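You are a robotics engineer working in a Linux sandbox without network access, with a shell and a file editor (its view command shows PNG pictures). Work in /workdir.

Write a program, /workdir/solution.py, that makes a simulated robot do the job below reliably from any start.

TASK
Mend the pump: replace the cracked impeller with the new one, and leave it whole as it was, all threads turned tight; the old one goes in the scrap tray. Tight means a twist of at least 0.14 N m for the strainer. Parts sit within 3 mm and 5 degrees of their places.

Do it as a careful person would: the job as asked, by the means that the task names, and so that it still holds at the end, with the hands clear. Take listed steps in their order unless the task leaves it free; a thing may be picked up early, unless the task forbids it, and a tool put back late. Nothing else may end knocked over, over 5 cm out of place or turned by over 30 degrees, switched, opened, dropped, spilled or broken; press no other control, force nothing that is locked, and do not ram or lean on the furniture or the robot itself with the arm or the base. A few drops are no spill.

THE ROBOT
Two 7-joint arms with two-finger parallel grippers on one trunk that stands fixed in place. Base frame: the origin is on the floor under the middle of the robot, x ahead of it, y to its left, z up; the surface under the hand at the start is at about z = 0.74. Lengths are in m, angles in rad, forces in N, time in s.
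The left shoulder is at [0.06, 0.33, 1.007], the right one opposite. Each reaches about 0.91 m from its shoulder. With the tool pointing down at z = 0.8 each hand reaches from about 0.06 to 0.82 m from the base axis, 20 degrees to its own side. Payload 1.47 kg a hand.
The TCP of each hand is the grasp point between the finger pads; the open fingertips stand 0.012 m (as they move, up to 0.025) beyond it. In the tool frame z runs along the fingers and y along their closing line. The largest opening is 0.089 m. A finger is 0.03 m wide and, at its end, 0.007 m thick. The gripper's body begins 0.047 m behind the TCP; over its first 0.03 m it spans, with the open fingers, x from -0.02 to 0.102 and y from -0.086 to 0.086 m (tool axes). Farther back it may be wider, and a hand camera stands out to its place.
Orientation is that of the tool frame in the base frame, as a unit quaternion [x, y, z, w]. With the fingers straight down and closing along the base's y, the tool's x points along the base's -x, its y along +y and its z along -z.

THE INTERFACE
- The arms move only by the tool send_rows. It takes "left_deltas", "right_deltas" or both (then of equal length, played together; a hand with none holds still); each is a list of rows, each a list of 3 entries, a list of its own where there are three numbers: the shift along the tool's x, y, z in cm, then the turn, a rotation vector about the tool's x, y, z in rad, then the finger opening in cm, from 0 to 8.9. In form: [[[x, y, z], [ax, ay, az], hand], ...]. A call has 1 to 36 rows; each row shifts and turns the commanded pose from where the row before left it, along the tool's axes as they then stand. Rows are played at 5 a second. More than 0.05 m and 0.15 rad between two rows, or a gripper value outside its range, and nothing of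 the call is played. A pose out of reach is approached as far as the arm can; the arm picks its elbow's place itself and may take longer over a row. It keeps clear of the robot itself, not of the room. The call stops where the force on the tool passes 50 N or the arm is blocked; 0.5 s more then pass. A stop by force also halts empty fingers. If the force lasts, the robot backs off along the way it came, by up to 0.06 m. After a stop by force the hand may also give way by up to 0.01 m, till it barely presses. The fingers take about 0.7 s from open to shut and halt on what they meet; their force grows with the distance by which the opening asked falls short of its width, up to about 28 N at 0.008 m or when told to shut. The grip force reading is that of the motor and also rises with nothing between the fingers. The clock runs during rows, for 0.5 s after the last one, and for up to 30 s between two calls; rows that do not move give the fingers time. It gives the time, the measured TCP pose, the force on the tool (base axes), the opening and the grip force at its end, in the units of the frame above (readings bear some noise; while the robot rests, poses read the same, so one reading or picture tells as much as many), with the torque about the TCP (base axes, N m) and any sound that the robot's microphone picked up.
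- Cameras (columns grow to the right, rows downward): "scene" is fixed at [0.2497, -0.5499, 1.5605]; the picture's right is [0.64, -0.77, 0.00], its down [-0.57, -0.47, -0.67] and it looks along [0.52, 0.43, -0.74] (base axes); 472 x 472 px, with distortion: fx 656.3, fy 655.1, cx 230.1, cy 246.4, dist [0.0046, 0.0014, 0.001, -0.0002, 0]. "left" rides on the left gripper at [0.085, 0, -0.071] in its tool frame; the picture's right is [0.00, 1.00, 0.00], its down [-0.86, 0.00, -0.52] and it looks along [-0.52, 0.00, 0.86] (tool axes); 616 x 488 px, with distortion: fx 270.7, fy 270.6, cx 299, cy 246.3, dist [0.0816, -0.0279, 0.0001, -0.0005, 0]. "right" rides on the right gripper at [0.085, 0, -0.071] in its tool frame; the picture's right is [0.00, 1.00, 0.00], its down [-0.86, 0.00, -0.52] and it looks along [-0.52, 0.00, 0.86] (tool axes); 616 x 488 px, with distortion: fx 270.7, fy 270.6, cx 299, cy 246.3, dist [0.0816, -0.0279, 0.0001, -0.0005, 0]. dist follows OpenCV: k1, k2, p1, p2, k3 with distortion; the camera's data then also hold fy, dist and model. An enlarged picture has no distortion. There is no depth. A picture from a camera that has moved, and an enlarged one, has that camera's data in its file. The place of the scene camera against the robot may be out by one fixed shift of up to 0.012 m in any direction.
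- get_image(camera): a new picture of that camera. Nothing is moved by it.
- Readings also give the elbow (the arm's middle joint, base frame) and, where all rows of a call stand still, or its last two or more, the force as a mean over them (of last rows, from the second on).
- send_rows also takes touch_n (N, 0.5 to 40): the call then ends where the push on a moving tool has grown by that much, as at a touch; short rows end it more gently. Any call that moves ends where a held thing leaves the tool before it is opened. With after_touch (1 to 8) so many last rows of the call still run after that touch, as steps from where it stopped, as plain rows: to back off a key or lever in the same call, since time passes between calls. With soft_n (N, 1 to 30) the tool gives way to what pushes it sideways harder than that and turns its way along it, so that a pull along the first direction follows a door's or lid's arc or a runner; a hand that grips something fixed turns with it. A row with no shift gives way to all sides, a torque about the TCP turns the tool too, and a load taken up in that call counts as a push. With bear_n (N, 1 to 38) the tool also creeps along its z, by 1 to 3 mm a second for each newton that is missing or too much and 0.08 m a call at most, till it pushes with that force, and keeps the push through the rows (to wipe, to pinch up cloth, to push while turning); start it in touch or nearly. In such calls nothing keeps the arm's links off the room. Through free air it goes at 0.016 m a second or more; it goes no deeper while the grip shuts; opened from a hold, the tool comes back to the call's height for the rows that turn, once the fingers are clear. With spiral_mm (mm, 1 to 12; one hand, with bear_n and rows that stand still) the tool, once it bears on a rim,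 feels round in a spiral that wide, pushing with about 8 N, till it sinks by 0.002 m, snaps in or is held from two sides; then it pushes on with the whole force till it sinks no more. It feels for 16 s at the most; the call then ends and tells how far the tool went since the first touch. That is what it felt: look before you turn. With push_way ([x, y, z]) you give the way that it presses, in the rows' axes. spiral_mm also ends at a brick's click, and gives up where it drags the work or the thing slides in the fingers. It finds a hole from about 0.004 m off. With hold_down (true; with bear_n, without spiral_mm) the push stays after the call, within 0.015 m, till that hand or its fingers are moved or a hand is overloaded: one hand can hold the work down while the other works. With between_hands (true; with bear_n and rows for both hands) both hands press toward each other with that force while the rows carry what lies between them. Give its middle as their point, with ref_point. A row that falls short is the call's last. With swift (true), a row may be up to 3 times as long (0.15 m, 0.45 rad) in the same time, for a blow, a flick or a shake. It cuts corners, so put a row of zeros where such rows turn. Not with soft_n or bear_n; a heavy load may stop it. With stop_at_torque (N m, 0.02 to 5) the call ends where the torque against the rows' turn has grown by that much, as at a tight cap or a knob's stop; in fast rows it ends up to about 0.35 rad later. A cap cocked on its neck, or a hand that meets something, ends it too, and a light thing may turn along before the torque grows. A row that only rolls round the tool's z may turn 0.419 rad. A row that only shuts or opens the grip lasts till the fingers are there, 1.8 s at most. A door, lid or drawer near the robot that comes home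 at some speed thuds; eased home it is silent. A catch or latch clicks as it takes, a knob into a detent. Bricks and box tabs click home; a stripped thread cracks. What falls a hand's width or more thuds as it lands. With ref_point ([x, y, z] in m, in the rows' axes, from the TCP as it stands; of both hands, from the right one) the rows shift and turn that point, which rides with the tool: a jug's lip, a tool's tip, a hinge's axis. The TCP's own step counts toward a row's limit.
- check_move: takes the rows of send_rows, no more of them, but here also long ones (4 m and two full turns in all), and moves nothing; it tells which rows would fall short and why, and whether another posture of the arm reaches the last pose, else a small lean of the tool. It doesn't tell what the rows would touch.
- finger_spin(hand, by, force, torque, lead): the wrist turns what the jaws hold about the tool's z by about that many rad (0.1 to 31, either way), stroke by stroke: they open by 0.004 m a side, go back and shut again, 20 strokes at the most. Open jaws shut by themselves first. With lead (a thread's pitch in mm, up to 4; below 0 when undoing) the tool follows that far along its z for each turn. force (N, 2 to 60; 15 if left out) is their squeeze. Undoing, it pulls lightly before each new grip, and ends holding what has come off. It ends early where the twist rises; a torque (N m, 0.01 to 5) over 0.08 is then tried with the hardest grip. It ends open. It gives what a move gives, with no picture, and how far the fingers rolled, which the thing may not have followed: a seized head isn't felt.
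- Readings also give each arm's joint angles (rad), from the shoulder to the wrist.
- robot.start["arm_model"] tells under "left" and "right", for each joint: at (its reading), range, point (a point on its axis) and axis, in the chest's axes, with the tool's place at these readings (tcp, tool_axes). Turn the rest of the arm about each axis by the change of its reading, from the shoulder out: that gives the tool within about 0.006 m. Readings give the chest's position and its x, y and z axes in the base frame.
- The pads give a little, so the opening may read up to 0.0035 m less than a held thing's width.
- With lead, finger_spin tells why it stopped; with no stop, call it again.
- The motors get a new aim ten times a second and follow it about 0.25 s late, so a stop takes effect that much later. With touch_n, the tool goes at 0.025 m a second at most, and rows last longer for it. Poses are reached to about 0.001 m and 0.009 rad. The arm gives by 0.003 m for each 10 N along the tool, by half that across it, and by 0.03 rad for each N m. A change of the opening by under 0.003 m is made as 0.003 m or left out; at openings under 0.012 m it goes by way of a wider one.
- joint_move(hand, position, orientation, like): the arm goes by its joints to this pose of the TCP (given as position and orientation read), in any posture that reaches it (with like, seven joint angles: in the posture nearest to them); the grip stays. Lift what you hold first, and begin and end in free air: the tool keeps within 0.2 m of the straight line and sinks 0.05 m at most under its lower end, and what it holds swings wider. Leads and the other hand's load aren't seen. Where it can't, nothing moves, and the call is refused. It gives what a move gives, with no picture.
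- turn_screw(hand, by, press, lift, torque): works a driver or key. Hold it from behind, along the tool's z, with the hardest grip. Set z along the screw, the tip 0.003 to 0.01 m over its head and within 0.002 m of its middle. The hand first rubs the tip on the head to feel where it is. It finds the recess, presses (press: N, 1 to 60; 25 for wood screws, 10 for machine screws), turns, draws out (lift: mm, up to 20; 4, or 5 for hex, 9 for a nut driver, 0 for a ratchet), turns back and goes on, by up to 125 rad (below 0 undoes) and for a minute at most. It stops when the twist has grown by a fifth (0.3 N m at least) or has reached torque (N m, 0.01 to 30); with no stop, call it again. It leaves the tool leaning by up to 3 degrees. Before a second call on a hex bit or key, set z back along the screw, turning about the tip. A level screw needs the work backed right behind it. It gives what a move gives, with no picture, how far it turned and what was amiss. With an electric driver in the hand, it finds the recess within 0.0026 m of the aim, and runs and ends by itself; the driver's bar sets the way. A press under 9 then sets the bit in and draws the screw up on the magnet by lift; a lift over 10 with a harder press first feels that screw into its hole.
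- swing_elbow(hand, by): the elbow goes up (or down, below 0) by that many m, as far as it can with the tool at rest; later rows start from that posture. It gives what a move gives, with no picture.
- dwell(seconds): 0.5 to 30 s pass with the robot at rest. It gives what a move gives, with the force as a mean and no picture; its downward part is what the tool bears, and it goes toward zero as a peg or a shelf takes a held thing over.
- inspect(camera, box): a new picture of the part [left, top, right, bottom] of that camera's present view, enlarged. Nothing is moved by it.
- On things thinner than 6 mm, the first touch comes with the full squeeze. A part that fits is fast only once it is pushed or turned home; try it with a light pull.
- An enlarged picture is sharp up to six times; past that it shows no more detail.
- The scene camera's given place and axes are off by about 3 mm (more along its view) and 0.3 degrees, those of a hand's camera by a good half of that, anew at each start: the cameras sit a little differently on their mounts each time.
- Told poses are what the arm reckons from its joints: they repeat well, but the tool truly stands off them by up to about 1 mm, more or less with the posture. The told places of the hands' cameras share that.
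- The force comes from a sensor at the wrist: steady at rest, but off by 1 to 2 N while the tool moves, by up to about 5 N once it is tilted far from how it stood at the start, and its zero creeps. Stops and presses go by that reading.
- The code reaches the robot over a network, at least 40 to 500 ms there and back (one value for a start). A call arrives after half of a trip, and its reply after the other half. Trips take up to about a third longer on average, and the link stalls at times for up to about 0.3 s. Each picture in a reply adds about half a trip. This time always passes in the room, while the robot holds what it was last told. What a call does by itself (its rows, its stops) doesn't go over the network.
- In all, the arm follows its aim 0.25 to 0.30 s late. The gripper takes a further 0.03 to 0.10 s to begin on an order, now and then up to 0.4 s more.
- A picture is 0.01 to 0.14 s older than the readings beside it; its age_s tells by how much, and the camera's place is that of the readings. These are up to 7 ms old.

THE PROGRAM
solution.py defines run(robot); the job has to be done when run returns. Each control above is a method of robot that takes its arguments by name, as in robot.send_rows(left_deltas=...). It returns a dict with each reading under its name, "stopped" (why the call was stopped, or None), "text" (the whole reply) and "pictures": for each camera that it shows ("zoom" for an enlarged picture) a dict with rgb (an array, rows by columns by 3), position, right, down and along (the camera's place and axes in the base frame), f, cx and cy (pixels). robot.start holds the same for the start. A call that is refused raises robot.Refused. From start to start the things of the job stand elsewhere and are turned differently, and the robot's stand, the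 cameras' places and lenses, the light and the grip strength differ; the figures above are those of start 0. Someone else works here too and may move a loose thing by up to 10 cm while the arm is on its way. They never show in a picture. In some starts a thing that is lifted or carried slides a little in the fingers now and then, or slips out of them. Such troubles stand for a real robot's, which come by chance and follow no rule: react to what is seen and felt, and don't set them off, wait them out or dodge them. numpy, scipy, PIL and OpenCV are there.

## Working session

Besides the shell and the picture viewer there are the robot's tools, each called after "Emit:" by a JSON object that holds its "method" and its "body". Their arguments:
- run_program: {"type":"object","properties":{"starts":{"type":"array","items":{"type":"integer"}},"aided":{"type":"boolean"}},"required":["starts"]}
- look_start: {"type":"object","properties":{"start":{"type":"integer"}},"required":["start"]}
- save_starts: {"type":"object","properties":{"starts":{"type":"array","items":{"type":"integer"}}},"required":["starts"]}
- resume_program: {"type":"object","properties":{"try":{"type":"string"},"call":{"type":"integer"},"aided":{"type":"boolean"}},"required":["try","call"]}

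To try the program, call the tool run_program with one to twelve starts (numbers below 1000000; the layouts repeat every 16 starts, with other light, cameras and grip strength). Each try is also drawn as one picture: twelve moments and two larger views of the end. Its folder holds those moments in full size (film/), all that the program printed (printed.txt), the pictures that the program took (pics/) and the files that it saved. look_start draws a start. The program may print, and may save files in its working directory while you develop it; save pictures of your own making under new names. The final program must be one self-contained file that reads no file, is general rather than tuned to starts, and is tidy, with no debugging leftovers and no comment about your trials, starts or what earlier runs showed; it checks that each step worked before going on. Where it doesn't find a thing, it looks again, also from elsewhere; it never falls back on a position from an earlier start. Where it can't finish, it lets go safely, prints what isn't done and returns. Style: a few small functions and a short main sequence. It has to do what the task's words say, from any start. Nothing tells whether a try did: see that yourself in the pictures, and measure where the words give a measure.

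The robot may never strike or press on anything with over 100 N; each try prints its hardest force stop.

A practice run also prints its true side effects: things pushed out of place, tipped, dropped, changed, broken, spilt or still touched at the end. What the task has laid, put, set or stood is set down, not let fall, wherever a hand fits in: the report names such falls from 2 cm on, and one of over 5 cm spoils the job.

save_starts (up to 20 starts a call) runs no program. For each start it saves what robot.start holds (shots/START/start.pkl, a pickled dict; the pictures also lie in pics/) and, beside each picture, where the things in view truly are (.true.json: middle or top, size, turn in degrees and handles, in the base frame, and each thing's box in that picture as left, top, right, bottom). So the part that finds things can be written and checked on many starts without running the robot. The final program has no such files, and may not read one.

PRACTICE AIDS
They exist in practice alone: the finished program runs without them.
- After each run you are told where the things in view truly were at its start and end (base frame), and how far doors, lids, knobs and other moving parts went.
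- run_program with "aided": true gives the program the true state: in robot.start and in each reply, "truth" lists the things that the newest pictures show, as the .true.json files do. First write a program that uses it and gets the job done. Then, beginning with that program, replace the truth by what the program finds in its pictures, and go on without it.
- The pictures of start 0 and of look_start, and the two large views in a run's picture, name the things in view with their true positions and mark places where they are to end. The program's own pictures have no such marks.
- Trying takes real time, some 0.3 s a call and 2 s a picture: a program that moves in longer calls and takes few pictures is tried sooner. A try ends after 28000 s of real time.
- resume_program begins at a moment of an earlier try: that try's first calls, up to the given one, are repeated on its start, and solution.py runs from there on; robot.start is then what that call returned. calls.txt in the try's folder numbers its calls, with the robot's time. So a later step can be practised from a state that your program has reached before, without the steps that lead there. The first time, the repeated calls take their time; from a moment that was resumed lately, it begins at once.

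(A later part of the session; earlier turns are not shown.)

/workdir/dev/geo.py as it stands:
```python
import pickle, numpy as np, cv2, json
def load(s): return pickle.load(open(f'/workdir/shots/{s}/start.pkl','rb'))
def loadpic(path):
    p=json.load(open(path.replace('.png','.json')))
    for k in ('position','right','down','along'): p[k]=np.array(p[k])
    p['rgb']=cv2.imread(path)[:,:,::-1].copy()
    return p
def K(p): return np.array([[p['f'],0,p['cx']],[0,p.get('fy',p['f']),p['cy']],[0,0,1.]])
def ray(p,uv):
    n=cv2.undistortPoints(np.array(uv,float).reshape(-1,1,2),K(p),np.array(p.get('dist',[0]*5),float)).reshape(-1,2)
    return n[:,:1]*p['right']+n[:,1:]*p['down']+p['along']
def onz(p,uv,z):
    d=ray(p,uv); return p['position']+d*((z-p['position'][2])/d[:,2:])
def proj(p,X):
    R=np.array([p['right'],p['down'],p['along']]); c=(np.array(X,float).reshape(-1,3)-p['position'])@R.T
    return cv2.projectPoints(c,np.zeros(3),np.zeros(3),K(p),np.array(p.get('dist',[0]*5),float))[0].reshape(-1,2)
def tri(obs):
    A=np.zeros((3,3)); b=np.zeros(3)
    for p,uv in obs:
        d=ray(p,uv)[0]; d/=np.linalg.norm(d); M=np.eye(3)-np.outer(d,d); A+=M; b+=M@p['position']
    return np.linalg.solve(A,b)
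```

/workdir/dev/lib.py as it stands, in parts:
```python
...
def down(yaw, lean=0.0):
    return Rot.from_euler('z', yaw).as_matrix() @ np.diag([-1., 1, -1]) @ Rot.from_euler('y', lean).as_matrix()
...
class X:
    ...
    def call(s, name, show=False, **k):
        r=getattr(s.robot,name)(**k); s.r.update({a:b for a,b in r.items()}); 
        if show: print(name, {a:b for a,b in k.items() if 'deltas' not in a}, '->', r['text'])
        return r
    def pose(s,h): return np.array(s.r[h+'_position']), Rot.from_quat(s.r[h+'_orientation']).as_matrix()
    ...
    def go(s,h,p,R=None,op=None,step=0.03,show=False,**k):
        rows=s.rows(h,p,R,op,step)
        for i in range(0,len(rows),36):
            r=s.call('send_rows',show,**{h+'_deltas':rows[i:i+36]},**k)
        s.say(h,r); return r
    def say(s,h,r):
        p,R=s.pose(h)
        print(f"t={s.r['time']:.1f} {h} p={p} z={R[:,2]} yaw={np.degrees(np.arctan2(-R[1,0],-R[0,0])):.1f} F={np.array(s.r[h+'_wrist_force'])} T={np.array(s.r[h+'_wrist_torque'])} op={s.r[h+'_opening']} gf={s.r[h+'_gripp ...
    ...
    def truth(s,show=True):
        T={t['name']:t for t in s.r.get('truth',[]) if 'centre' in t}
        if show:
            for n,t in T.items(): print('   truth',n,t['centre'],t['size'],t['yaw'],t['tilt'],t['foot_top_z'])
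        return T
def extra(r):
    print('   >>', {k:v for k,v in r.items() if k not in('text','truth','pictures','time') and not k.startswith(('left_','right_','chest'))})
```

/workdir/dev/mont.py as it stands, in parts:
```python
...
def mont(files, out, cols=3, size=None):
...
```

View /workdir/dev/m.png

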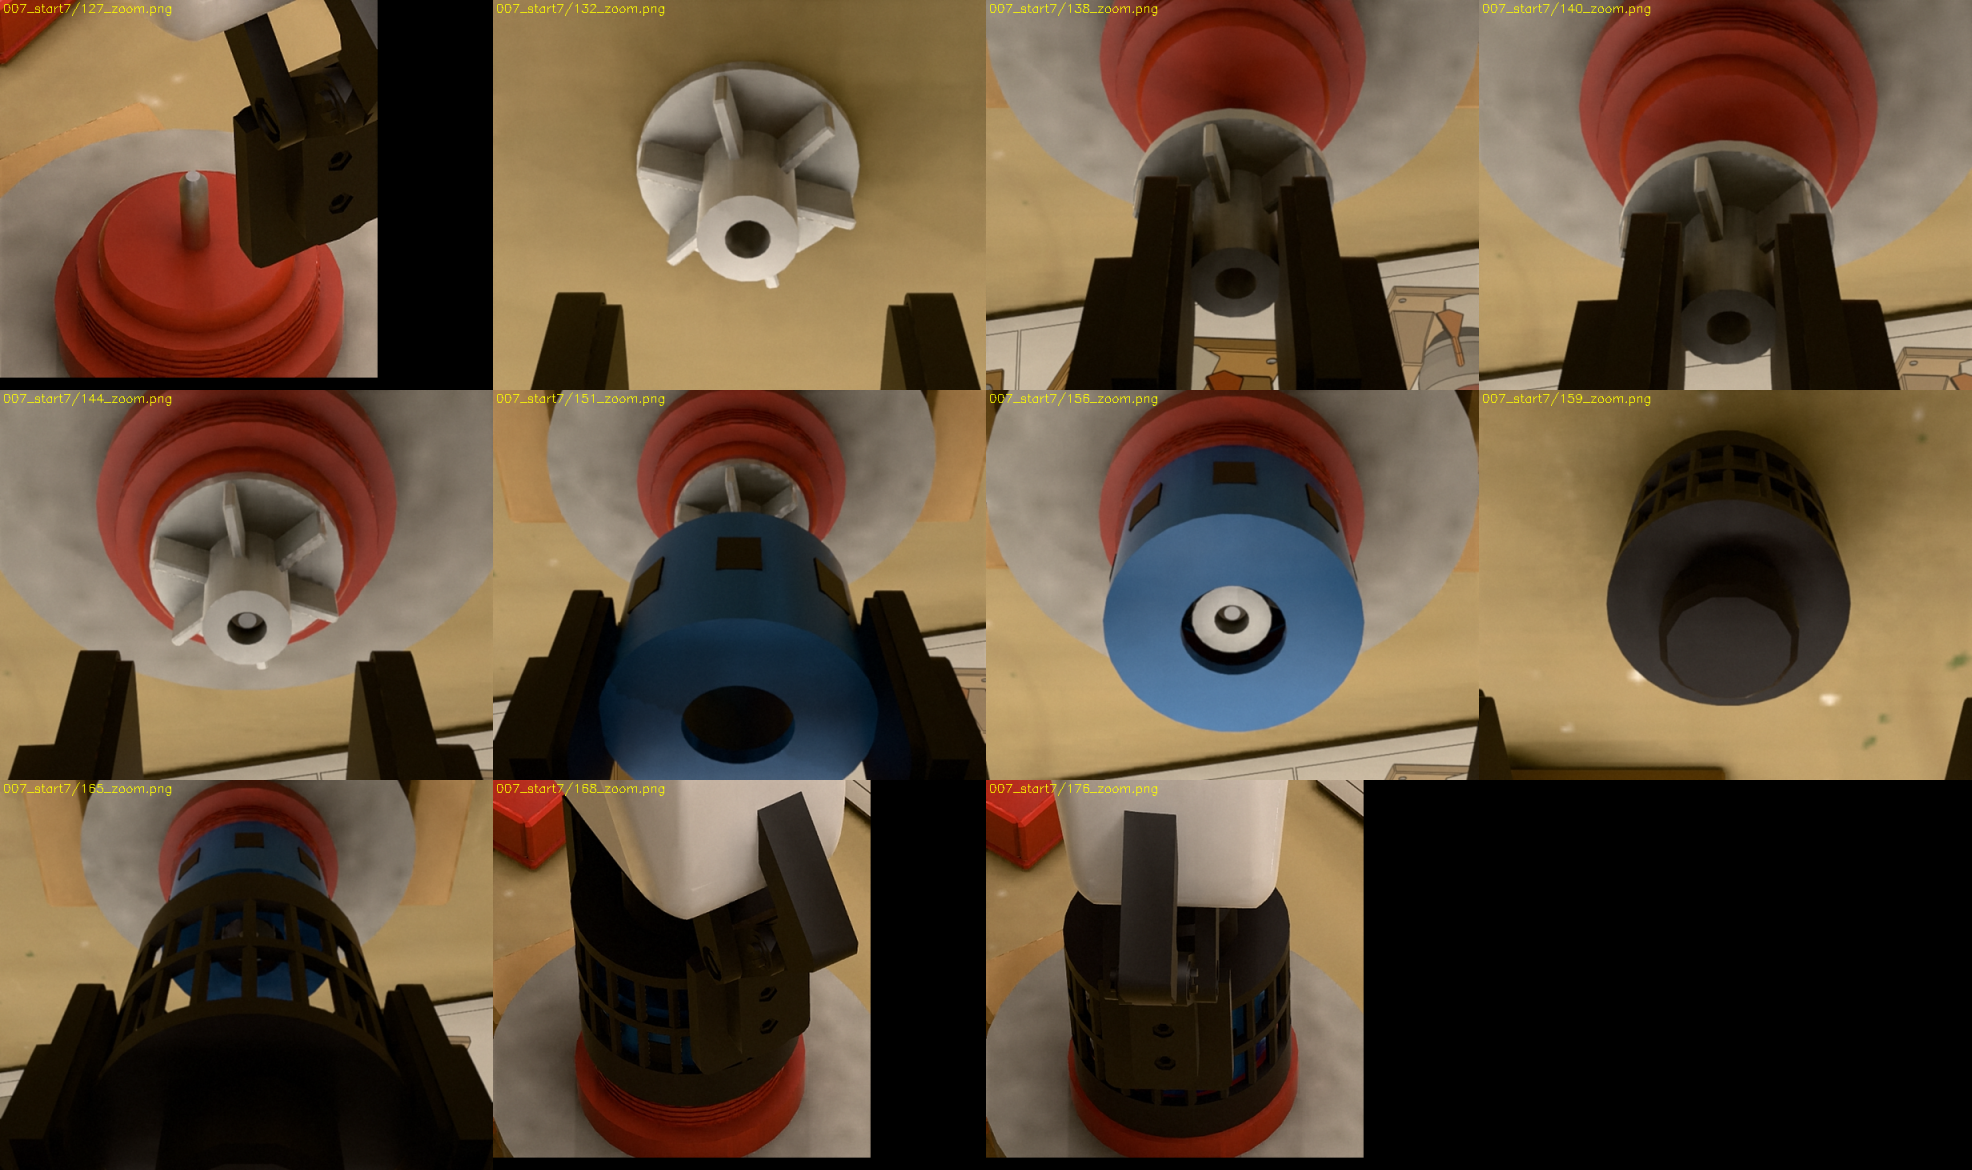

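```bash
cd /workdir; sed -n '1,46p' runs/007_start7/calls.txt | tr '\n' ';'; grep -A3 'joints allow' runs/003_start7/printed.txt | head -8 | cut -c1-300
cat > dev/e6.py <<'EOF'
def run(robot):
    x=X(robot); h='left'; x.op[h]=0.0
    R=down(np.radians(0))
    def st():
        x.call('get_image',camera=h); t=x.truth(False).get('new impeller'); print('      ->',t['centre'],t['tilt'],t['foot_top_z'])
    for mode in ('soft','bear','spiral'):
        for dx,dy in ((0.0,0.0),(0.001,0),(0,0.0015),(-0.0025,0.0)):
            print(mode,dx,dy)
            x.go(h,[0.62+dx,0.06+dy,0.931],R)
            try:
                if mode=='soft':
                    r=x.go(h,[0.62+dx,0.06+dy,0.905],R,step=0.001,soft_n=1,touch_n=8)
                elif mode=='bear':
                    r=x.call('send_rows',left_deltas=[[[0,0,0],[0,0,0],0]]*15,bear_n=4,soft_n=1); x.say(h,r)
                else:
                    r=x.call('send_rows',left_deltas=[[[0,0,0],[0,0,0],0]]*10,bear_n=5,spiral_mm=4); x.say(h,r)
                extra(r)
            except robot.Refused as e: print('refused',e); break
            st()
            p,Rn=x.pose(h); x.go(h,[p[0],p[1],0.935],Rn,step=0.005)
EOF
cat dev/lib.py dev/e6.py > solution.py
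```

```text
1 0.1 s check_move;2 0.3 s check_move;3 0.5 s check_move;4 4.5 s send_rows;5 4.7 s inspect;6 6.7 s send_rows;7 6.9 s inspect;8 9.7 s send_rows;9 36.2 s finger_spin;10 74.0 s finger_spin;11 74.2 s get_image;12 111.2 s finger_spin;13 111.4 s get_image;14 120.2 s finger_spin;15 120.4 s get_image;16 120.7 s get_image;17 121.0 s inspect;18 124.0 s send_rows;19 124.2 s get_image;20 124.5 s get_image;21 132.6 s send_rows;22 135.8 s send_rows;23 137.8 s send_rows;24 139.8 s send_rows;25 141.1 s send_rows;26 142.5 s send_rows;27 142.7 s get_image;28 144.3 s send_rows;29 146.8 s send_rows;30 146.9 s inspect;31 147.3 s inspect;32 151.1 s send_rows;33 152.4 s send_rows;34 152.6 s inspect;35 153.7 s send_rows;36 154.6 s send_rows;37 155.5 s send_rows;38 156.5 s send_rows;39 157.5 s send_rows;40 160.1 s send_rows;41 160.3 s get_image;42 162.3 s send_rows;43 164.2 s send_rows;44 166.3 s send_rows;45 167.6 s send_rows;46 169.0 s send_rows;left joints allow a turn about the tool's z of: [0.349, -6.109]
chest position: [-0.0001, -0.0, 1.0071]
chest axes: [[1.0, 0.0, 0.0], [0.0, 1.0, 0.0], [0.0, 0.0, 1.0]]
t=4.5 left p=[0.6199 0.0601 0.9816] z=[ 0.  0. -1.] yaw=-0.0 F=[ 0.1 -0.1  0. ] T=[ 0.02  0.02 -0.01] op=0.0888 gf=0.0 q7=-2.754 stop=None
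```

```bash
cd /workdir; sed -n '102,146p' runs/007_start7/calls.txt | tr '\n' ';'
```

```text
102 252.1 s get_image;103 252.4 s inspect;104 253.5 s send_rows;105 255.6 s send_rows;106 258.1 s send_rows;107 258.3 s inspect;108 260.8 s send_rows;109 262.7 s send_rows;110 263.8 s send_rows;111 265.9 s send_rows;112 268.0 s send_rows;113 268.2 s inspect;114 270.4 s send_rows;115 270.6 s inspect;116 271.9 s send_rows;117 272.9 s send_rows;118 273.1 s inspect;119 275.2 s send_rows;120 277.1 s send_rows;121 279.2 s send_rows;122 280.6 s send_rows;123 282.5 s send_rows;124 284.5 s send_rows;125 284.7 s inspect;126 290.0 s send_rows;127 291.1 s send_rows;128 292.4 s send_rows;129 292.6 s inspect;130 295.7 s send_rows;131 298.0 s send_rows;132 298.2 s inspect;133 301.7 s send_rows;134 303.0 s send_rows;135 304.9 s send_rows;136 307.1 s send_rows;137 307.3 s inspect;138 312.9 s send_rows;139 313.1 s get_image;140 313.3 s inspect;141 361.9 s finger_spin;142 362.1 s get_image;143 405.8 s finger_spin;144 406.0 s get_image;145 406.3 s get_image;146 406.6 s inspect;
```

Emit:
{"method": "resume_program", "body": {"try": "007_start7", "call": 112, "aided": true}}

```text
start 7: the program ran to its end; ended at 390 s after 48 calls; force stops 0; side effects: impeller is still touched; picture: runs/008_start7/film.png
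truly, at the start (base frame, m): new impeller middle [0.594, -0.135, 0.751], turned -106.0 degrees; pump cover middle [0.62, 0.06, 0.878], turned -90.0 degrees; strainer middle [0.62, 0.06, 0.883], turned -90.0 degrees; scrap tray top [0.676, 0.309, 0.744], turned -67.0 degrees; call insert middle [0.315, 0.22, 0.771], turned -86.0 degrees
truly, at the end (base frame, m): new impeller middle [0.619, 0.059, 0.908], turned -107.0 degrees; pump cover middle [0.45, 0.03, 0.756], turned -90.0 degrees; strainer middle [0.451, 0.15, 0.772], turned 90.0 degrees; cracked impeller middle [0.675, 0.309, 0.755], turned -90.0 degrees; scrap tray top [0.676, 0.309, 0.744], turned -67.0 degrees; leaflet middle [0.892, 0.042, 0.873], turned -79.0 degrees; scrap tray middle [0.676, 0.309, 0.751], turned -67.0 degrees; call insert middle [0.315, 0.22, 0.771], turned -86.0 degrees; mouthpiece middle [0.6, -0.34, 0.754], turned -90.0 degrees
], 'the left tool went since the first touch': [-0.0008, 0.0006, -0.0188], 'stopped in row 10 (left hand)': 'it sank and bears again, or is held from two sides; the commanded pose is now the measured one'}
      -> [0.62, 0.06, 0.88] 0 [0.868, 0.891]
t=365.2 left p=[0.6202 0.0604 0.9352] z=[ 0.    -0.002 -1.   ] yaw=-0.0 F=[-0.6  0.  -0.3] T=[ 0.   -0.09 -0.02] op=0.0143 gf=27.6 q7=-2.375 stop=None
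spiral 0 0.0015
t=366.2 left p=[0.6196 0.0608 0.9308] z=[ 0.    -0.002 -1.   ] yaw=-0.0 F=[-0.5  0.  -0.1] T=[-0.02 -0.07 -0.01] op=0.0143 gf=28.3 q7=-2.372 stop=None
t=373.6 left p=[0.619  0.0605 0.9071] z=[ 0.012  -0.004  -0.9999] yaw=0.3 F=[-0.1 -1.6  0.4] T=[-0.03 -0.06 -0.01] op=0.0143 gf=27.5 q7=-2.351 stop=stopped in row 10 (left hand): it sank and bears again, or is held from two sides; the commanded pose is now the measured one
   >> {'stopped': 'stopped in row 10 (left hand): it sank and bears again, or is held from two sides; the commanded pose is now the measured one', "left joints allow a turn about the tool's z of": [0.873, -5.76], 'the left tool went since the first touch': [-0.0008, 0.0, 0.0002], 'stopped in row 10 (left hand)': 'it sank and bears again, or is held from two sides; the commanded pose is now the measured one'}
      -> [0.62, 0.06, 0.88] 1 [0.868, 0.891]
t=375.9 left p=[0.6191 0.0609 0.9348] z=[ 0.012  -0.004  -0.9999] yaw=0.2 F=[-0.4  0.1 -0.4] T=[-0.01 -0.06 -0.02] op=0.0143 gf=27.9 q7=-2.37 stop=None
spiral -0.0025 0.0
t=376.8 left p=[0.6174 0.0596 0.9308] z=[ 0.006  0.    -1.   ] yaw=0.2 F=[-0.4  0.1 -0.1] T=[-0.02 -0.05 -0.02] op=0.0143 gf=27.6 q7=-2.365 stop=None
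t=387.4 left p=[0.6189 0.0599 0.9071] z=[ 0.002  0.004 -1.   ] yaw=0.3 F=[0.6 0.1 0.5] T=[-0.01 -0.05 -0.02] op=0.0143 gf=27.5 q7=-2.358 stop=stopped in row 10 (left hand): it sank and bears again, or is held from two sides; the commanded pose is now the measured one
   >> {'stopped': 'stopped in row 10 (left hand): it sank and bears again, or is held from two sides; the commanded pose is now the measured one', "left joints allow a turn about the tool's z of": [0.873, -5.76], 'the left tool went since the first touch': [0.0002, -0.0002, -0.0001], 'stopped in row 10 (left hand)': 'it sank and bears again, or is held from two sides; the commanded pose is now the measured one'}
      -> [0.62, 0.06, 0.88] 0 [0.868, 0.891]
t=389.6 left p=[0.6185 0.0594 0.9354] z=[ 0.002  0.004 -1.   ] yaw=0.2 F=[-0.4  0.2 -0.3] T=[-0.03 -0.04 -0.02] op=0.0143 gf=28.0 q7=-2.374 stop=None
```

```bash
cd /workdir; d=$(ls -d runs/* | tail -1); cat $d/printed.txt | sed 's/z=\[[^]]*\]//; s/T=\[[^]]*\]//; s/q7=[^ ]*//; s/stop=.*//' | cut -c1-260 | head -90
```

```text
soft 0.0 0.0
t=268.9 left p=[0.62   0.0605 0.931 ]  yaw=-0.1 F=[-0.5 -0.1  0.3]  op=0.0143 gf=27.7  
t=275.1 left p=[0.6201 0.0601 0.9073]  yaw=-0.1 F=[-1.8  0.5  5. ]  op=0.0143 gf=27.9  
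   >> {'stopped': None, "left joints allow a turn about the tool's z of": [0.873, -5.76]}
      -> [0.62, 0.06, 0.88] 0 [0.868, 0.891]
t=277.3 left p=[0.6194 0.0595 0.9315]  yaw=-0.1 F=[-0.6 -0.1  0. ]  op=0.0143 gf=27.4  
soft 0.001 0
t=278.2 left p=[0.6212 0.0604 0.9305]  yaw=-0.1 F=[-0.5  0.   0.1]  op=0.0143 gf=27.6  
t=284.2 left p=[0.6202 0.0603 0.9073]  yaw=-0.1 F=[-1.3  0.5  3.6]  op=0.0143 gf=28.1  
   >> {'stopped': None, "left joints allow a turn about the tool's z of": [0.873, -5.76]}
      -> [0.62, 0.06, 0.88] 0 [0.868, 0.891]
t=286.4 left p=[0.62   0.0609 0.9329]  yaw=-0.1 F=[-0.3  0.1 -0.1]  op=0.0143 gf=28.0  
soft 0 0.0015
t=287.4 left p=[0.6201 0.0611 0.9303]  yaw=0.5 F=[-0.3  0.1 -0.1]  op=0.0143 gf=27.9  
t=293.3 left p=[0.62   0.0604 0.9074]  yaw=-0.2 F=[ 0.1 -0.3  3.3]  op=0.0143 gf=28.2  
   >> {'stopped': None, "left joints allow a turn about the tool's z of": [0.873, -5.76]}
      -> [0.62, 0.06, 0.88] 0 [0.868, 0.891]
t=295.6 left p=[0.6195 0.0608 0.9324]  yaw=-0.2 F=[-0.3  0.  -0.1]  op=0.0143 gf=27.9  
soft -0.0025 0.0
t=296.5 left p=[0.6177 0.0599 0.9311]  yaw=-0.2 F=[-0.4  0.2  0. ]  op=0.0143 gf=28.4  
t=302.6 left p=[0.6192 0.0597 0.907 ]  yaw=0.5 F=[-1.2  0.9  5.3]  op=0.0143 gf=27.9  
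   >> {'stopped': None, "left joints allow a turn about the tool's z of": [0.873, -5.76]}
      -> [0.62, 0.06, 0.88] 1 [0.868, 0.891]
t=304.9 left p=[0.6193 0.0601 0.9322]  yaw=0.3 F=[-0.5 -0.2 -0.1]  op=0.0143 gf=27.9  
bear 0.0 0.0
t=306.6 left p=[0.6209 0.0596 0.932 ]  yaw=-0.2 F=[-0.3 -0.1 -0.2]  op=0.0143 gf=27.9  
t=310.3 left p=[0.62   0.0603 0.9071]  yaw=-0.2 F=[-0.7  0.   0.7]  op=0.0143 gf=27.9  
   >> {'stopped': None, "left joints allow a turn about the tool's z of": [0.873, -5.76]}
      -> [0.62, 0.06, 0.88] 0 [0.868, 0.891]
t=312.7 left p=[0.6201 0.0601 0.9351]  yaw=-0.2 F=[-0.3  0.1 -0.3]  op=0.0143 gf=28.1  
bear 0.001 0
t=313.8 left p=[0.6212 0.0591 0.9309]  yaw=0.2 F=[-0.4  0.   0. ]  op=0.0143 gf=28.0  
t=317.6 left p=[0.6202 0.0601 0.9073]  yaw=0.2 F=[-0.6 -0.3  0.2]  op=0.0143 gf=27.9  
   >> {'stopped': None, "left joints allow a turn about the tool's z of": [0.873, -5.76]}
      -> [0.62, 0.06, 0.88] 0 [0.868, 0.891]
t=320.6 left p=[0.6206 0.0602 0.9336]  yaw=0.2 F=[-0.2  0.2 -0.3]  op=0.0143 gf=28.6  
bear 0 0.0015
t=321.5 left p=[0.6195 0.0604 0.9315]  yaw=-0.2 F=[-0.3  0.1 -0.1]  op=0.0143 gf=28.5  
t=325.3 left p=[0.6199 0.06   0.9071]  yaw=-0.2 F=[-1.8  0.1  5. ]  op=0.0143 gf=28.1  
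   >> {'stopped': None, "left joints allow a turn about the tool's z of": [0.873, -5.76]}
      -> [0.62, 0.06, 0.88] 0 [0.868, 0.891]
t=327.5 left p=[0.6197 0.0605 0.9319]  yaw=-0.2 F=[-0.4  0.2 -0.4]  op=0.0143 gf=27.7  
bear -0.0025 0.0
t=328.5 left p=[0.6177 0.0611 0.931 ]  yaw=0.3 F=[-0.4  0.2 -0.4]  op=0.0143 gf=27.9  
t=332.2 left p=[0.6192 0.0601 0.9102]  yaw=0.2 F=[-0.4  0.2 -0.1]  op=0.0143 gf=28.1  
   >> {'stopped': None, "left joints allow a turn about the tool's z of": [0.873, -5.76]}
      -> [0.62, 0.06, 0.882] 0 [0.871, 0.894]
t=334.2 left p=[0.6186 0.0594 0.9354]  yaw=0.2 F=[-0.5  0.2 -0.3]  op=0.0143 gf=27.8  
spiral 0.0 0.0
t=335.2 left p=[0.6207 0.0608 0.9309]  yaw=-0.2 F=[-0.3  0.3 -0.1]  op=0.0143 gf=28.1  
t=355.1 left p=[0.619  0.0603 0.9071]  yaw=-0.7 F=[-0.5 -0.1  6.5]  op=0.0143 gf=28.1  
   >> {'stopped': None, "left joints allow a turn about the tool's z of": [0.873, -5.934], 'the left tool went since the first touch': [-0.0008, -0.0001, -0.0001]}
      -> [0.62, 0.06, 0.879] 0 [0.868, 0.891]
t=357.4 left p=[0.6183 0.0611 0.9302]  yaw=-0.7 F=[-0.5  0.3 -0.3]  op=0.0143 gf=27.7  
spiral 0.001 0
t=358.5 left p=[0.6211 0.0595 0.9307]  yaw=-0.0 F=[-0.5  0.2 -0.2]  op=0.0143 gf=27.9  
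t=363.0 left p=[0.6201 0.0601 0.9071]  yaw=-0.0 F=[-0.3  0.2  0.4]  op=0.0143 gf=27.9  
   >> {'stopped': 'stopped in row 10 (left hand): it sank and bears again, or is held from two sides; the commanded pose is now the measured one', "left joints allow a turn about the tool's z of": [0.873, -5.76], 'the left tool went since the first touch': [-0
      -> [0.62, 0.06, 0.88] 0 [0.868, 0.891]
t=365.2 left p=[0.6202 0.0604 0.9352]  yaw=-0.0 F=[-0.6  0.  -0.3]  op=0.0143 gf=27.6  
spiral 0 0.0015
t=366.2 left p=[0.6196 0.0608 0.9308]  yaw=-0.0 F=[-0.5  0.  -0.1]  op=0.0143 gf=28.3  
t=373.6 left p=[0.619  0.0605 0.9071]  yaw=0.3 F=[-0.1 -1.6  0.4]  op=0.0143 gf=27.5  
   >> {'stopped': 'stopped in row 10 (left hand): it sank and bears again, or is held from two sides; the commanded pose is now the measured one', "left joints allow a turn about the tool's z of": [0.873, -5.76], 'the left tool went since the first touch': [-0
      -> [0.62, 0.06, 0.88] 1 [0.868, 0.891]
t=375.9 left p=[0.6191 0.0609 0.9348]  yaw=0.2 F=[-0.4  0.1 -0.4]  op=0.0143 gf=27.9  
spiral -0.0025 0.0
t=376.8 left p=[0.6174 0.0596 0.9308]  yaw=0.2 F=[-0.4  0.1 -0.1]  op=0.0143 gf=27.6  
t=387.4 left p=[0.6189 0.0599 0.9071]  yaw=0.3 F=[0.6 0.1 0.5]  op=0.0143 gf=27.5  
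   >> {'stopped': 'stopped in row 10 (left hand): it sank and bears again, or is held from two sides; the commanded pose is now the measured one', "left joints allow a turn about the tool's z of": [0.873, -5.76], 'the left tool went since the first touch': [0.
      -> [0.62, 0.06, 0.88] 0 [0.868, 0.891]
t=389.6 left p=[0.6185 0.0594 0.9354]  yaw=0.2 F=[-0.4  0.2 -0.3]  op=0.0143 gf=28.0  
```

```bash
cd /workdir; cat > dev/calib.py <<'EOF'
import sys; sys.path.insert(0,'/workdir/dev')
from geo import *
from scipy import ndimage, optimize
np.set_printoptions(precision=2,suppress=True,linewidth=150)
def field(rgb,s=1.0):
    im=cv2.GaussianBlur(np.sqrt(rgb.astype(np.float32)+4),(0,0),s)
    gx=cv2.Sobel(im,-1,1,0); gy=cv2.Sobel(im,-1,0,1)
    xx,yy,xy=(gx*gx).sum(2),(gy*gy).sum(2),(gx*gy).sum(2); tr=xx+yy
    n=np.sqrt(tr*(tr+30*np.median(tr)))+1e-9
    n=tr**0.75*(tr+30*np.median(tr))**0.25*0+np.sqrt(tr)+1e-6
    return (xx-yy)/n,2*xy/n
def ring(p,c,r,z,arc=(0,360)):
    t=np.radians(np.linspace(*arc,120)); 
    d=p['position'][:2]-c; t=t+np.arctan2(d[1],d[0])
    f=lambda t:proj(p,np.c_[c[0]+r*np.cos(t),c[1]+r*np.sin(t),np.full(len(t),z)])
    a=f(t); b=f(t+1e-3)-a; ph=np.arctan2(b[:,1],b[:,0])+np.pi/2
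    return a,ph
def sc(F,a,ph):
    s=lambda A:ndimage.map_coordinates(A,a.T[::-1],order=1)
    return np.mean(s(F[0])*np.cos(2*ph)+s(F[1])*np.sin(2*ph))
def scan(files,c,rr,zz,arc,name,top=3):
    S=0
    for f,dz in files:
        p=P[f]; F=FF[f]
        S=S+np.array([[sc(F,*ring(p,np.array(c[f] if isinstance(c,dict) else c),r/1e3,z/1e3+dz,arc)) for z in zz] for r in rr])
    m=(S==ndimage.maximum_filter(S,5)); idx=np.argwhere(m); idx=idx[np.argsort(-S[m])][:top]
    print(name,[(round(rr[i],2),round(zz[j],2),round(S[i,j],1)) for i,j in idx])
R='/workdir/runs/'
fs=dict(s1='003_start7/pics/005_zoom.png',s2='003_start7/pics/008_zoom.png',c1='005_start7/pics/040_zoom.png',c2='007_start7/pics/156_zoom.png',o1='005_start7/pics/063_zoom.png',b1='006_start7/pics/122_zoom.png',n1='007_start7/pics/144_zoom.png')
P={k:loadpic(R+v) for k,v in fs.items()}; FF={k:field(p['rgb']) for k,p in P.items()}
C=np.array([0.62,0.06])
# camera offset from known circles: cover top, hub top, knob top
def cost(v):
    t=0
    for k,r,z in (('c1',v[3],895),('c2',v[3],895),('o1',v[4],891),('n1',v[4],891)):
        p=dict(P[k]); p['position']=p['position']+np.r_[v[:2],0]/1e3; t+=sc(FF[k],*ring(p,C,r/1e3,z/1e3))
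    return -t
best=min((optimize.minimize(cost,[dx,dy,0,24.2,7.5],method='Nelder-Mead',options=dict(initial_simplex=np.array([dx,dy,0,24.2,7.5])+np.r_[np.zeros((1,5)),np.eye(5)*0.4])) for dx in (-2,-1,0,1,2) for dy in (-2,-1,0,1,2)),key=lambda o:o.fun)
print(best.x,best.fun)
for p in P.values(): p['position']=p['position']+np.r_[best.x[:2],0]/1e3
A=lambda *k:[(i,0) for i in k]; ar=np.arange
scan(A('s1','s2'),C,ar(12,18,.2),ar(908,918,.3),(0,360),'knob')
scan(A('s1','s2'),C,ar(26,32,.2),ar(895,910,.3),(0,360),'shoulder')
scan(A('s1','s2','c1'),C,ar(50,62,.3),ar(830,850,.4),(-120,120),'deck')
scan(A('c1','c2','b1','o1'),C,ar(28,35,.2),ar(842,856,.3),(-100,100),'flange')
scan(A('b1','o1'),C,ar(23,29,.2),ar(856,866,.3),(-100,100),'thread')
scan(A('b1'),C,ar(17,23,.2),ar(862,872,.3),(0,360),'spigot')
scan(A('c1','c2'),C,ar(8,12,.1),ar(893,897,.3),(0,360),'cover hole')
scan(A('o1','n1'),C,ar(2,5,.1),ar(889,893,.3),(0,360),'bore')
scan(A('n1'),C,ar(16,20,.1),ar(866,874,.2),(-90,90),'disc')
scan(A('b1'),C,ar(1,3,.1),ar(885,892,.2),(0,360),'tip')
EOF
python3 dev/calib.py | sed 's/np.float64//g'
```

```text
[ 0.16 -0.62  0.91 24.26  7.7 ] -25.257147035883257
knob [((13.6), (915.5), (11.8)), ((15.6), (913.7), (8.6)), ((16.6), (917.9), (4.4))]
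shoulder [((29.0), (900.4), (27.5)), ((30.8), (905.2), (3.9)), ((28.8), (907.0), (3.3))]
deck [((57.2), (849.6), (9.2)), ((57.8), (846.0), (8.4)), ((61.4), (835.2), (3.5))]
flange [((30.8), (850.1), (14.7)), ((31.8), (845.0), (9.2)), ((31.2), (842.3), (9.1))]
thread [((25.6), (861.7), (9.3)), ((25.6), (862.9), (8.3)), ((23.4), (856.3), (6.6))]
spigot [((20.0), (868.6), (5.7)), ((19.4), (867.4), (5.6)), ((22.4), (865.3), (3.8))]
cover hole [((9.8), (895.1), (38.2)), ((9.2), (893.3), (20.6)), ((11.7), (895.4), (0.0))]
bore [((3.3), (890.5), (23.9)), ((2.0), (889.3), (10.3)), ((2.0), (892.9), (6.6))]
disc [((18.2), (867.8), (10.6)), ((18.2), (870.8), (8.4)), ((19.5), (868.2), (3.9))]
tip [((1.5), (887.4), (10.6)), ((2.9), (885.6), (4.4)), ((1.6), (891.6), (3.4))]
```

```bash
cd /workdir; cat > dev/col.py <<'EOF'
import sys; sys.path.insert(0,'/workdir/dev')
from geo import *
np.set_printoptions(precision=2,suppress=True,linewidth=170)
def samp(p,X):
    uv=proj(p,X).round().astype(int); H,W=p['rgb'].shape[:2]
    ok=(uv[:,0]>=0)&(uv[:,0]<W)&(uv[:,1]>=0)&(uv[:,1]<H); uv=uv[ok]
    return p['rgb'][uv[:,1],uv[:,0]].astype(float)
def feat(c,t):
    q=np.log((c+3)/(t+3)); return np.array([q[0]-q[1],q[2]-q[1],q[1]])
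for s in range(16):
    d=load(s); T={t['name']:t for c in ('left','right','scene') for t in json.load(open(f'/workdir/shots/{s}/pics/000_{c}.true.json'))['things'] if 'centre' in t}
    P=np.array(T['strainer']['centre'])
    for c in ('right','scene'):
        p=d['pictures'][c]
        g=np.array([(x,y,0.74) for x in np.arange(0.35,0.56,0.01) for y in np.arange(-0.3,0.3,0.01)])
        t=np.median(samp(p,g),0)
        a=np.linspace(0,6.28,30)[:,None]; ring=lambda r,z,c:np.c_[c[0]+r*np.cos(a),c[1]+r*np.sin(a),np.full(30,z)]
        f=lambda X:feat(np.median(samp(p,X),0),t)
        print(s,c[0],t.astype(int),'imp',f(ring(.005,.76,T['new impeller']['centre'])),'str',f(ring(.02,.9,P)),'deck',f(ring(.045,.84,P)),'ins',f(ring(.005,.775,T['call insert']['centre'])) if len(samp(p,ring(.005,.775,T['call insert']['centre']))) else '')
EOF
python3 dev/col.py 2>/dev/null
```

```text
0 r [171 129  74] imp [-0.14  0.39  0.38] str [ 0.01  0.26 -1.03] deck [-0.1   0.33 -0.04] ins [ 0.42 -1.22 -1.52]
0 s [159 125  73] imp [-0.13  0.37  0.23] str [ 0.06  0.21 -1.13] deck [-0.08  0.32 -0.09] ins 
1 r [189 163 110] imp [-0.11  0.32  0.34] str [-0.09  0.28 -0.76] deck [-0.09  0.28 -0.1 ] ins [ 0.34 -0.96 -1.37]
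1 s [176 149  98] imp [-0.11  0.31  0.18] str [-0.02  0.29 -1.06] deck [-0.1   0.28  0.03] ins [ 0.13 -0.37 -1.85]
2 r [179 153 104] imp [-0.15  0.37  0.5 ] str [-0.08  0.32 -0.94] deck [-0.1   0.29 -0.05] ins [ 0.52 -1.53 -1.75]
2 s [163 141  96] imp [-0.1   0.31  0.17] str [-0.05  0.32 -1.25] deck [-0.1   0.3   0.01] ins [ 0.38 -1.44 -1.21]
3 r [199 161 105] imp [-0.18  0.32  0.42] str [-0.09  0.29 -0.91] deck [-0.09  0.28 -0.08] ins [ 0.41 -0.97 -1.52]
3 s [174 146  96] imp [-0.13  0.31  0.44] str [-0.05  0.32 -1.02] deck [-0.1   0.29 -0.09] ins [ 0.4  -1.   -1.29]
4 r [199 166 110] imp [-0.18  0.35  0.42] str [-0.06  0.24 -0.99] deck [-0.09  0.28 -0.11] ins [ 0.34 -1.11 -1.37]
4 s [174 144  93] imp [-0.13  0.33  0.36] str [-0.08  0.32 -1.01] deck [-0.1   0.29 -0.03] ins [ 0.4  -1.45 -1.51]
5 r [173 150 107] imp [-0.05  0.23 -1.04] str [-0.09  0.38 -1.2 ] deck [-0.1   0.28 -0.07] ins [ 0.46 -1.13 -1.63]
5 s [148 126  98] imp [-0.03  0.17 -0.48] str [-0.16  0.27 -1.33] deck [-0.01  0.24 -0.17] ins 
6 r [159 127  79] imp [-0.15  0.38  0.57] str [-0.01  0.31 -1.28] deck [-0.1   0.32 -0.04] ins 
6 s [152 126  80] imp [-0.07  0.24 -0.17] str [-0.1   0.34 -0.97] deck [-0.1   0.32  0.02] ins [ 0.39 -1.17 -1.46]
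7 r [185 151  99] imp [-0.13  0.3   0.44] str [ 0.1  -0.69 -1.74] deck [-0.09  0.29 -0.09] ins [ 0.43 -1.29 -1.54]
7 s [171 140  91] imp [-0.13  0.34  0.4 ] str [-0.07  0.31 -1.08] deck [-0.1   0.28 -0.05] ins 
8 r [189 173 122] imp [-0.11  0.3   0.23] str [-0.12  0.34 -0.96] deck [-0.09  0.29 -0.08] ins [ 0.37 -0.64 -1.55]
8 s [195 161 108] imp [-0.11  0.3   0.08] str [-0.1   0.35 -1.04] deck [-0.1   0.28  0.02] ins [ 0.44 -1.56 -1.54]
9 r [176 152 107] imp [-0.08  0.26  0.33] str [-0.13  0.34 -1.05] deck [-0.1   0.28 -0.1 ] ins [ 0.39 -0.87 -1.43]
9 s [164 148 107] imp [-0.11  0.3   0.05] str [-0.13  0.35 -1.05] deck [-0.1   0.27  0.02] ins [ 0.38 -1.51 -1.58]
10 r [180 157 110] imp [-0.11  0.31  0.22] str [-0.09  0.31 -0.99] deck [-0.1   0.26 -0.11] ins [ 0.38 -1.1  -1.49]
10 s [209 182 126] imp [ 0.06 -0.03  0.04] str [-0.09  0.23 -0.73] deck [-0.1   0.27 -0.1 ] ins [ 0.34 -1.08 -1.42]
11 r [154 130  91] imp [-0.13  0.3   0.2 ] str [-0.09  0.36 -1.12] deck [-0.1   0.28 -0.05] ins [ 0.48 -1.28 -1.75]
11 s [145 127  89] imp [-0.1   0.3  -0.16] str [-0.03  0.35 -1.14] deck [ 0.32  0.28 -0.74] ins [-0.13  0.36  0.51]
12 r [177 158 109] imp [-0.09  0.28  0.26] str [-0.11  0.31 -1.03] deck [-0.09  0.27 -0.09] ins [ 0.39 -0.9  -1.42]
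12 s [165 143  95] imp [-0.05  0.27  0.19] str [-0.08  0.3  -1.  ] deck [-0.1   0.28 -0.1 ] ins [-0.12  0.34  0.29]
13 r [150 125  76] imp [-0.12  0.36  0.39] str [-0.05  0.17 -1.23] deck [-0.05  0.23 -0.76] ins [ 0.41 -1.41 -1.57]
13 s [164 135  80] imp [-0.09  0.26  0.13] str [-0.07  0.2  -1.04] deck [-0.1   0.32 -0.  ] ins [ 0.28 -1.15 -1.32]
14 r [177 153 102] imp [-0.1   0.31  0.38] str [-0.11  0.35 -0.86] deck [-0.1   0.28 -0.06] ins [ 0.46 -1.31 -1.55]
14 s [191 176 122] imp [-0.09  0.25 -0.05] str [-0.09  0.27 -1.32] deck [-0.11  0.28 -0.01] ins [ 0.36 -1.56 -1.66]
15 r [169 147  95] imp [-0.12  0.32  0.09] str [-0.1   0.3  -1.06] deck [-0.1   0.29 -0.03] ins [ 0.35 -1.09 -1.63]
15 s [154 133  87] imp [-0.12  0.27  0.11] str [-0.09  0.3  -0.92] deck [-0.1   0.27 -0.08] ins [ 0.41 -1.23 -1.48]
```

```bash
cd /workdir; cat > dev/p1.py <<'EOF'
"""Mend the pump: take off strainer and cover, scrap the cracked impeller, fit the new one, close up.

Parts are found by colour and measured by fitting their known outlines to enlarged pictures.
Each move of a part is repeated until a picture shows the part where it belongs.
Lengths are in m, angles in rad, places in the base frame.
"""
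from dataclasses import dataclass

import cv2
import numpy as np
from scipy import ndimage, optimize
from scipy.spatial.transform import Rotation

TABLE = 0.74
UP = np.array([0.0, 0.0, 1.0])


@dataclass(frozen=True)
class Part:
    """A round part. Heights count along its axis from its foot."""
    name: str
    colour: str
    solids: tuple       # (radius, from, to) of the cylinders that it is made of
    hole: float         # radius of the inner edge on its top face
    seat: float         # height of its foot when it is fitted on the pump
    width: float        # where the fingers hold it
    grip: float         # height of the TCP when they do
    marks: tuple = ()   # straight edges that repeat round it: (outward, sideways, up) of both ends
    repeats: int = 1

    @property
    def height(self):
        return self.solids[-1][2]

    @property
    def radius(self):
        return self.solids[0][0]


VANE = tuple(((0.009, s, 0.012), (0.017, s, 0.012)) for s in (-0.001, 0.001))
WINDOW = tuple(((0.024, s, 0.008), (0.024, s, 0.015)) for s in (-0.0045, 0.0045))
IMPELLER = (((0.0181, 0, 0.003), (0.0076, 0.003, 0.023)), 0.0033, TABLE + 0.128, 0.015, 0.040, VANE, 6)
NEW = Part("new impeller", "white", *IMPELLER)
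OLD = Part("cracked impeller", "brown", *IMPELLER)
COVER = Part("pump cover", "blue", ((0.0243, 0, 0.033),), 0.0098, TABLE + 0.122, 0.048, 0.034, WINDOW, 8)
STRAINER = Part("strainer", "black", ((0.029, 0, 0.0505), (0.0148, 0.0505, 0.065)), 0.0135,
                TABLE + 0.110, 0.058, 0.036)


@dataclass
class Pose:
    """The middle of a part, the way its axis points and how well a picture agreed with that."""
    centre: np.ndarray
    axis: np.ndarray
    score: float = 0.0


class Failure(Exception):
    """The job cannot go on."""


class Mishap(Exception):
    """A step went wrong, and is to be tried again after a fresh look."""


def unit(vector):
    return vector / np.linalg.norm(vector, axis=-1, keepdims=True)


def apart(a, b):
    """The distance between two places as seen from above."""
    return np.linalg.norm(np.asarray(a)[..., :2] - np.asarray(b)[..., :2], axis=-1)


def turned(rotation_vector):
    return Rotation.from_rotvec(rotation_vector).as_matrix()


def wrapped(angle, period=2 * np.pi):
    return (angle + period / 2) % period - period / 2


def grid(centre, half, step):
    """Points in a level square round a centre, rows along x and columns along y."""
    ticks = np.arange(-round(half / step), round(half / step) + 1) * step
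    return centre + np.stack([*np.meshgrid(ticks, ticks, indexing="ij"), np.zeros((len(ticks),) * 2)], -1)


def disc(radius):
    return cv2.getStructuringElement(cv2.MORPH_ELLIPSE, (2 * round(radius) + 1,) * 2)


# ---------------------------------------------------------------- seeing

class View:
    """A picture with its camera's geometry, sorted into colours by comparing it with the table top."""

    def __init__(self, picture, table_rgb=None, shift=0.0, fingers=()):
        self.picture, self.rgb = picture, picture["rgb"].astype(np.float32)
        self.eye = np.array(picture["position"]) + shift
        self.axes = np.array([picture[name] for name in ("right", "down", "along")])
        self.clear = np.ones(self.rgb.shape[:2], np.float32)
        for corners in fingers:
            self.paint(self.clear, corners, 0)
        if table_rgb is None:
            table_rgb = self.table_colour()
        self.table_rgb = table_rgb
        red, green, blue = np.log((cv2.GaussianBlur(self.rgb, (0, 0), 0.8) + 3) / (table_rgb + 3)).transpose(2, 0, 1)
        warm, cold, light = red - green, blue - green, green
        grey = (np.abs(warm + 0.1) < 0.17) & (cold > 0.14) & (cold < 0.55)
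        blue = (warm < -0.3) & (cold > 0.4)
        masks = {"table": (np.abs(warm) < 0.09) & (cold > -0.35) & (cold < 0.13) & (np.abs(light) < 0.45),
                 "white": grey & (light > -0.55),
                 "black": (light < -0.65) & (warm < 0.25) & ~blue & ((cold > 0) | (light < -1.5)),
                 "brown": (light < -0.4) & (np.abs(warm) < 0.3) & (cold < -0.15),
                 "blue": blue,
                 "red": warm > 0.55}
        self.masks = {name: mask * self.clear for name, mask in masks.items()}

    def table_colour(self):
        """The commonest warm colour on the table ahead of the robot."""
        rgb = self.sample(self.rgb, grid(np.array([0.5, 0, TABLE]), 0.25, 0.01)).reshape(-1, 3)
        return np.median(rgb[(rgb[:, 0] > 1.35 * rgb[:, 2]) & (rgb[:, 0] < 1.5 * rgb[:, 1]) & (rgb[:, 1] > 60)], 0)

    def project(self, points):
        p = self.picture
        x, y, z = np.moveaxis((points - self.eye) @ self.axes.T, -1, 0)
        x, y = x / np.maximum(z, 1e-3), y / np.maximum(z, 1e-3)
        k1, k2 = p.get("dist", (0, 0))[:2]
        r2 = np.minimum(x * x + y * y, 2.5)
        scale = 1 + k1 * r2 + k2 * r2 * r2
        return np.stack([p["cx"] + p["f"] * x * scale, p["cy"] + p.get("fy", p["f"]) * y * scale], -1)

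    def sample(self, image, points):
        """What an image of this view shows at a 2D array of points; 0 outside it."""
        return cv2.remap(image, self.project(points).astype(np.float32), None, cv2.INTER_LINEAR)

    def paint(self, image, corners, value):
        pixels = np.clip(self.project(corners), -5000, 5000).round().astype(np.int32)
        cv2.fillConvexPoly(image, cv2.convexHull(pixels), value)

    def edges(self, blur):
        """Edge strength, 0 to 1, times cosine and sine of twice the edge's direction."""
        smooth = cv2.GaussianBlur(np.sqrt(self.rgb + 8), (0, 0), blur)
        gx, gy = cv2.Sobel(smooth, -1, 1, 0), cv2.Sobel(smooth, -1, 0, 1)
        xx, yy, xy = (gx * gx).sum(2), (gy * gy).sum(2), (gx * gy).sum(2)
        scale = np.sqrt(xx + yy + 1e-9) * (np.sqrt(xx + yy) + 2.0 / np.hypot(blur, 1.5))
        return np.dstack([xx - yy, 2 * xy]) * (self.clear / scale)[..., None]

    def agreement(self, edges, points, tangents, shifts):
        """How well the picture's edges follow the model's, for each shift of the model."""
        dx, dy = (self.project(points + 1e-4 * tangents) - self.project(points)).T
        twice = 2 * np.arctan2(dx, -dy)
        moved = points + shifts.reshape(-1, 1, 3)
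        found = self.sample(edges, moved)
        seen = np.maximum(self.sample(self.clear, moved).sum(1), 0.6 * len(points))
        return (found[..., 0] @ np.cos(twice) + found[..., 1] @ np.sin(twice)) / seen


def circle(pose, part, radius, height, count=40):
    """Points and tangents of a circle round a part's axis."""
    first = unit(np.cross(pose.axis, [0.3, 0.5, 0.01]))
    angles = np.linspace(0, 2 * np.pi, count, endpoint=False)[:, None]
    spokes = np.cos(angles) * first + np.sin(angles) * np.cross(pose.axis, first)
    return pose.centre + (height - part.height / 2) * pose.axis + radius * spokes, np.cross(pose.axis, spokes)


def segment(start, end, count=10):
    return np.linspace(start, end, count), np.tile(unit(end - start), (count, 1))


def unhidden(curves, pose, part, eye):
    """The points and tangents of those curves that the part itself leaves in sight."""
    points, tangents = (np.concatenate(column) for column in zip(*curves))
    path = points[:, None] + np.arange(0.001, 0.07, 0.001)[:, None] * unit(eye - points)[:, None] - pose.centre
    along = path @ pose.axis
    across, height = np.sqrt(np.abs((path ** 2).sum(-1) - along ** 2)), along + part.height / 2
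    hidden = sum((across < r - 3e-4) & (height > low) & (height < high - 1e-4) for r, low, high in part.solids).any(1)
    return points[~hidden], tangents[~hidden]


def outline(pose, part, eye):
    """The edges that a part shows to an eye: its rims and the flanks of its cylinders."""
    curves = [circle(pose, part, part.hole, part.height, 20)]
    side = unit(np.cross(pose.axis, eye - pose.centre))
    for radius, low, high in part.solids:
        curves += [circle(pose, part, radius, high)] + [circle(pose, part, radius, low)] * (low == 0)
        ends = [pose.centre + (h - part.height / 2) * pose.axis for h in (low, high)]
        curves += [segment(ends[0] + s * side, ends[1] + s * side) for s in (-radius, radius) if high - low > 0.005]
    return unhidden(curves, pose, part, eye)


def coloured(view, pose, part):
    """The share of a part's silhouette that has its colour."""
    inside = np.zeros_like(view.clear)
    for radius, *heights in part.solids:
        view.paint(inside, np.concatenate([circle(pose, part, radius, h)[0] for h in heights]), 1)
    return (view.masks[part.colour] * inside).sum() / max((view.clear * inside).sum(), 1)


def fit(view, part, guesses, spread):
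    """Of the guessed poses, each shifted level by up to spread, the one that suits the picture best."""
    pixel = (guesses[0].centre - view.eye) @ view.axes[2] / view.picture["f"]
    for step, half in ((0.0015, spread), (0.0005, 0.002), (0.0001, 0.0006)):
        edges, shifts = view.edges(max(1.0, 0.5 * step / pixel)), grid(np.zeros(3), half, step).reshape(-1, 3)
        found = []
        for guess in guesses:
            scores = view.agreement(edges, *outline(guess, part, view.eye), shifts)
            found.append(Pose(guess.centre + shifts[scores.argmax()], guess.axis, scores.max()))
        guesses = sorted(found, key=lambda pose: -pose.score)[:6]
    best = guesses[0]
    best.score *= min(1.0, coloured(view, best, part) / 0.5)
    return best


def twist(view, pose, part):
    """How an upright part is turned about its axis, as told by its vanes or windows."""
    edges, foot = view.edges(1.5), pose.centre - part.height / 2 * UP
    angles = np.linspace(0, 2 * np.pi / part.repeats, 60, endpoint=False)
    scores = []
    for angle in angles:
        turns = [turned((angle + 2 * np.pi * k / part.repeats) * UP) for k in range(part.repeats)]
        curves = [segment(foot + turn @ a, foot + turn @ b) for turn in turns for a, b in part.marks]
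        scores.append(view.agreement(edges, *unhidden(curves, pose, part, view.eye), np.zeros(3))[0])
    return angles[np.argmax(scores)]


def blobs(view, colour, radius, height):
    """Places at that height where the view shows a round patch of that colour, with their ranks."""
    cell = 0.003
    points = grid(np.array([0.6, 0, height]), 0.6, cell)
    mask = view.sample(view.masks[colour], points)
    inner, outer = (cv2.filter2D(mask, -1, k / k.sum()) for k in (disc(radius / cell), disc(2.2 * radius / cell)))
    rank = inner - 1.3 * outer
    peaks = (rank == ndimage.maximum_filter(rank, round(2 * radius / cell))) & (rank > 0.15)
    return list(zip(rank[peaks], points[peaks]))
EOF
cat > dev/t1.py <<'EOF'
import sys,time; sys.path.insert(0,'/workdir/dev')
from p1 import *
import geo, json
np.set_printoptions(precision=4,suppress=True,linewidth=170)
R='/workdir/runs/'
t=View(geo.load(7)['pictures']['left']).table_rgb; print(t)
def ov(v,pose,part,tw=None):
    im=np.ascontiguousarray(v.picture['rgb'][:,:,::-1]).copy()
    m=v.masks[part.colour]>0; im[m]=(im[m]*0.8+np.array([0,50,0])).astype(np.uint8)
    for u in v.project(outline(pose,part,v.eye)[0]): cv2.circle(im,tuple(u.round().astype(int)),1,(0,0,255),-1)
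    if tw is not None:
        foot=pose.centre-part.height/2*UP
        turns=[turned((tw+2*np.pi*k/part.repeats)*UP) for k in range(part.repeats)]
        curves=[segment(foot+T@a,foot+T@b) for T in turns for a,b in part.marks]
        for u in v.project(unhidden(curves,pose,part,v.eye)[0]): cv2.circle(im,tuple(u.round().astype(int)),1,(255,0,255),-1)
    return im
if __name__=='__main__':
  ims=[]
  for f,part,c in (('003_start7/pics/005_zoom.png',STRAINER,(.62,.06,.85)),('007_start7/pics/159_zoom.png',STRAINER,(.451,.15,.74)),('005_start7/pics/040_zoom.png',COVER,(.62,.06,.862)),('005_start7/pics/060_zoom.png',COVER,(.45,.03,.74)),('005_start7/pics/063_zoom.png',OLD,(.62,.06,.868)),('006_start7/pics/118_zoom.png',OLD,(.675,.309,.744)),('007_start7/pics/132_zoom.png',NEW,(.594,-.135,.74)),('007_start7/pics/144_zoom.png',NEW,(.62,.06,.868))):
    v=View(geo.loadpic(R+f),t); c=np.array(c)+part.height/2*UP; t0=time.time()
    p=fit(v,part,[Pose(c+[0.007,-0.004,0],UP)],0.02); tw=twist(v,p,part) if part.marks else None
    print(f,part.name,(p.centre-c)*1e3,round(p.score,2),round(coloured(v,p,part),2),tw and np.degrees(tw),round(time.time()-t0,2)); ims.append(ov(v,p,part,tw))
  from mont import mont
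  mont(ims,'/workdir/dev/m.png',4,0.8)
EOF
python3 dev/t1.py
```

```text
[170.0205 142.2349  94.04  ]
003_start7/pics/005_zoom.png strainer [0.  0.3 0. ] 0.57 0.88 None 0.17
007_start7/pics/159_zoom.png strainer [0. 1. 0.] 0.56 0.86 None 0.12
005_start7/pics/040_zoom.png pump cover [-0.2  0.5  0. ] 0.88 0.8 0.0 0.23
005_start7/pics/060_zoom.png pump cover [-0.2  1.1  0. ] 0.87 0.8 0.0 0.23
005_start7/pics/063_zoom.png cracked impeller [0.2 0.4 0. ] 0.7 0.82 29.999999999999996 0.23
006_start7/pics/118_zoom.png cracked impeller [0.3 0.3 0. ] 0.73 0.64 29.999999999999996 0.22
007_start7/pics/132_zoom.png new impeller [0.3 1.2 0. ] 0.73 0.66 14.0 0.23
007_start7/pics/144_zoom.png new impeller [-0.5  0.5  0. ] 0.71 0.67 10.0 0.23
```

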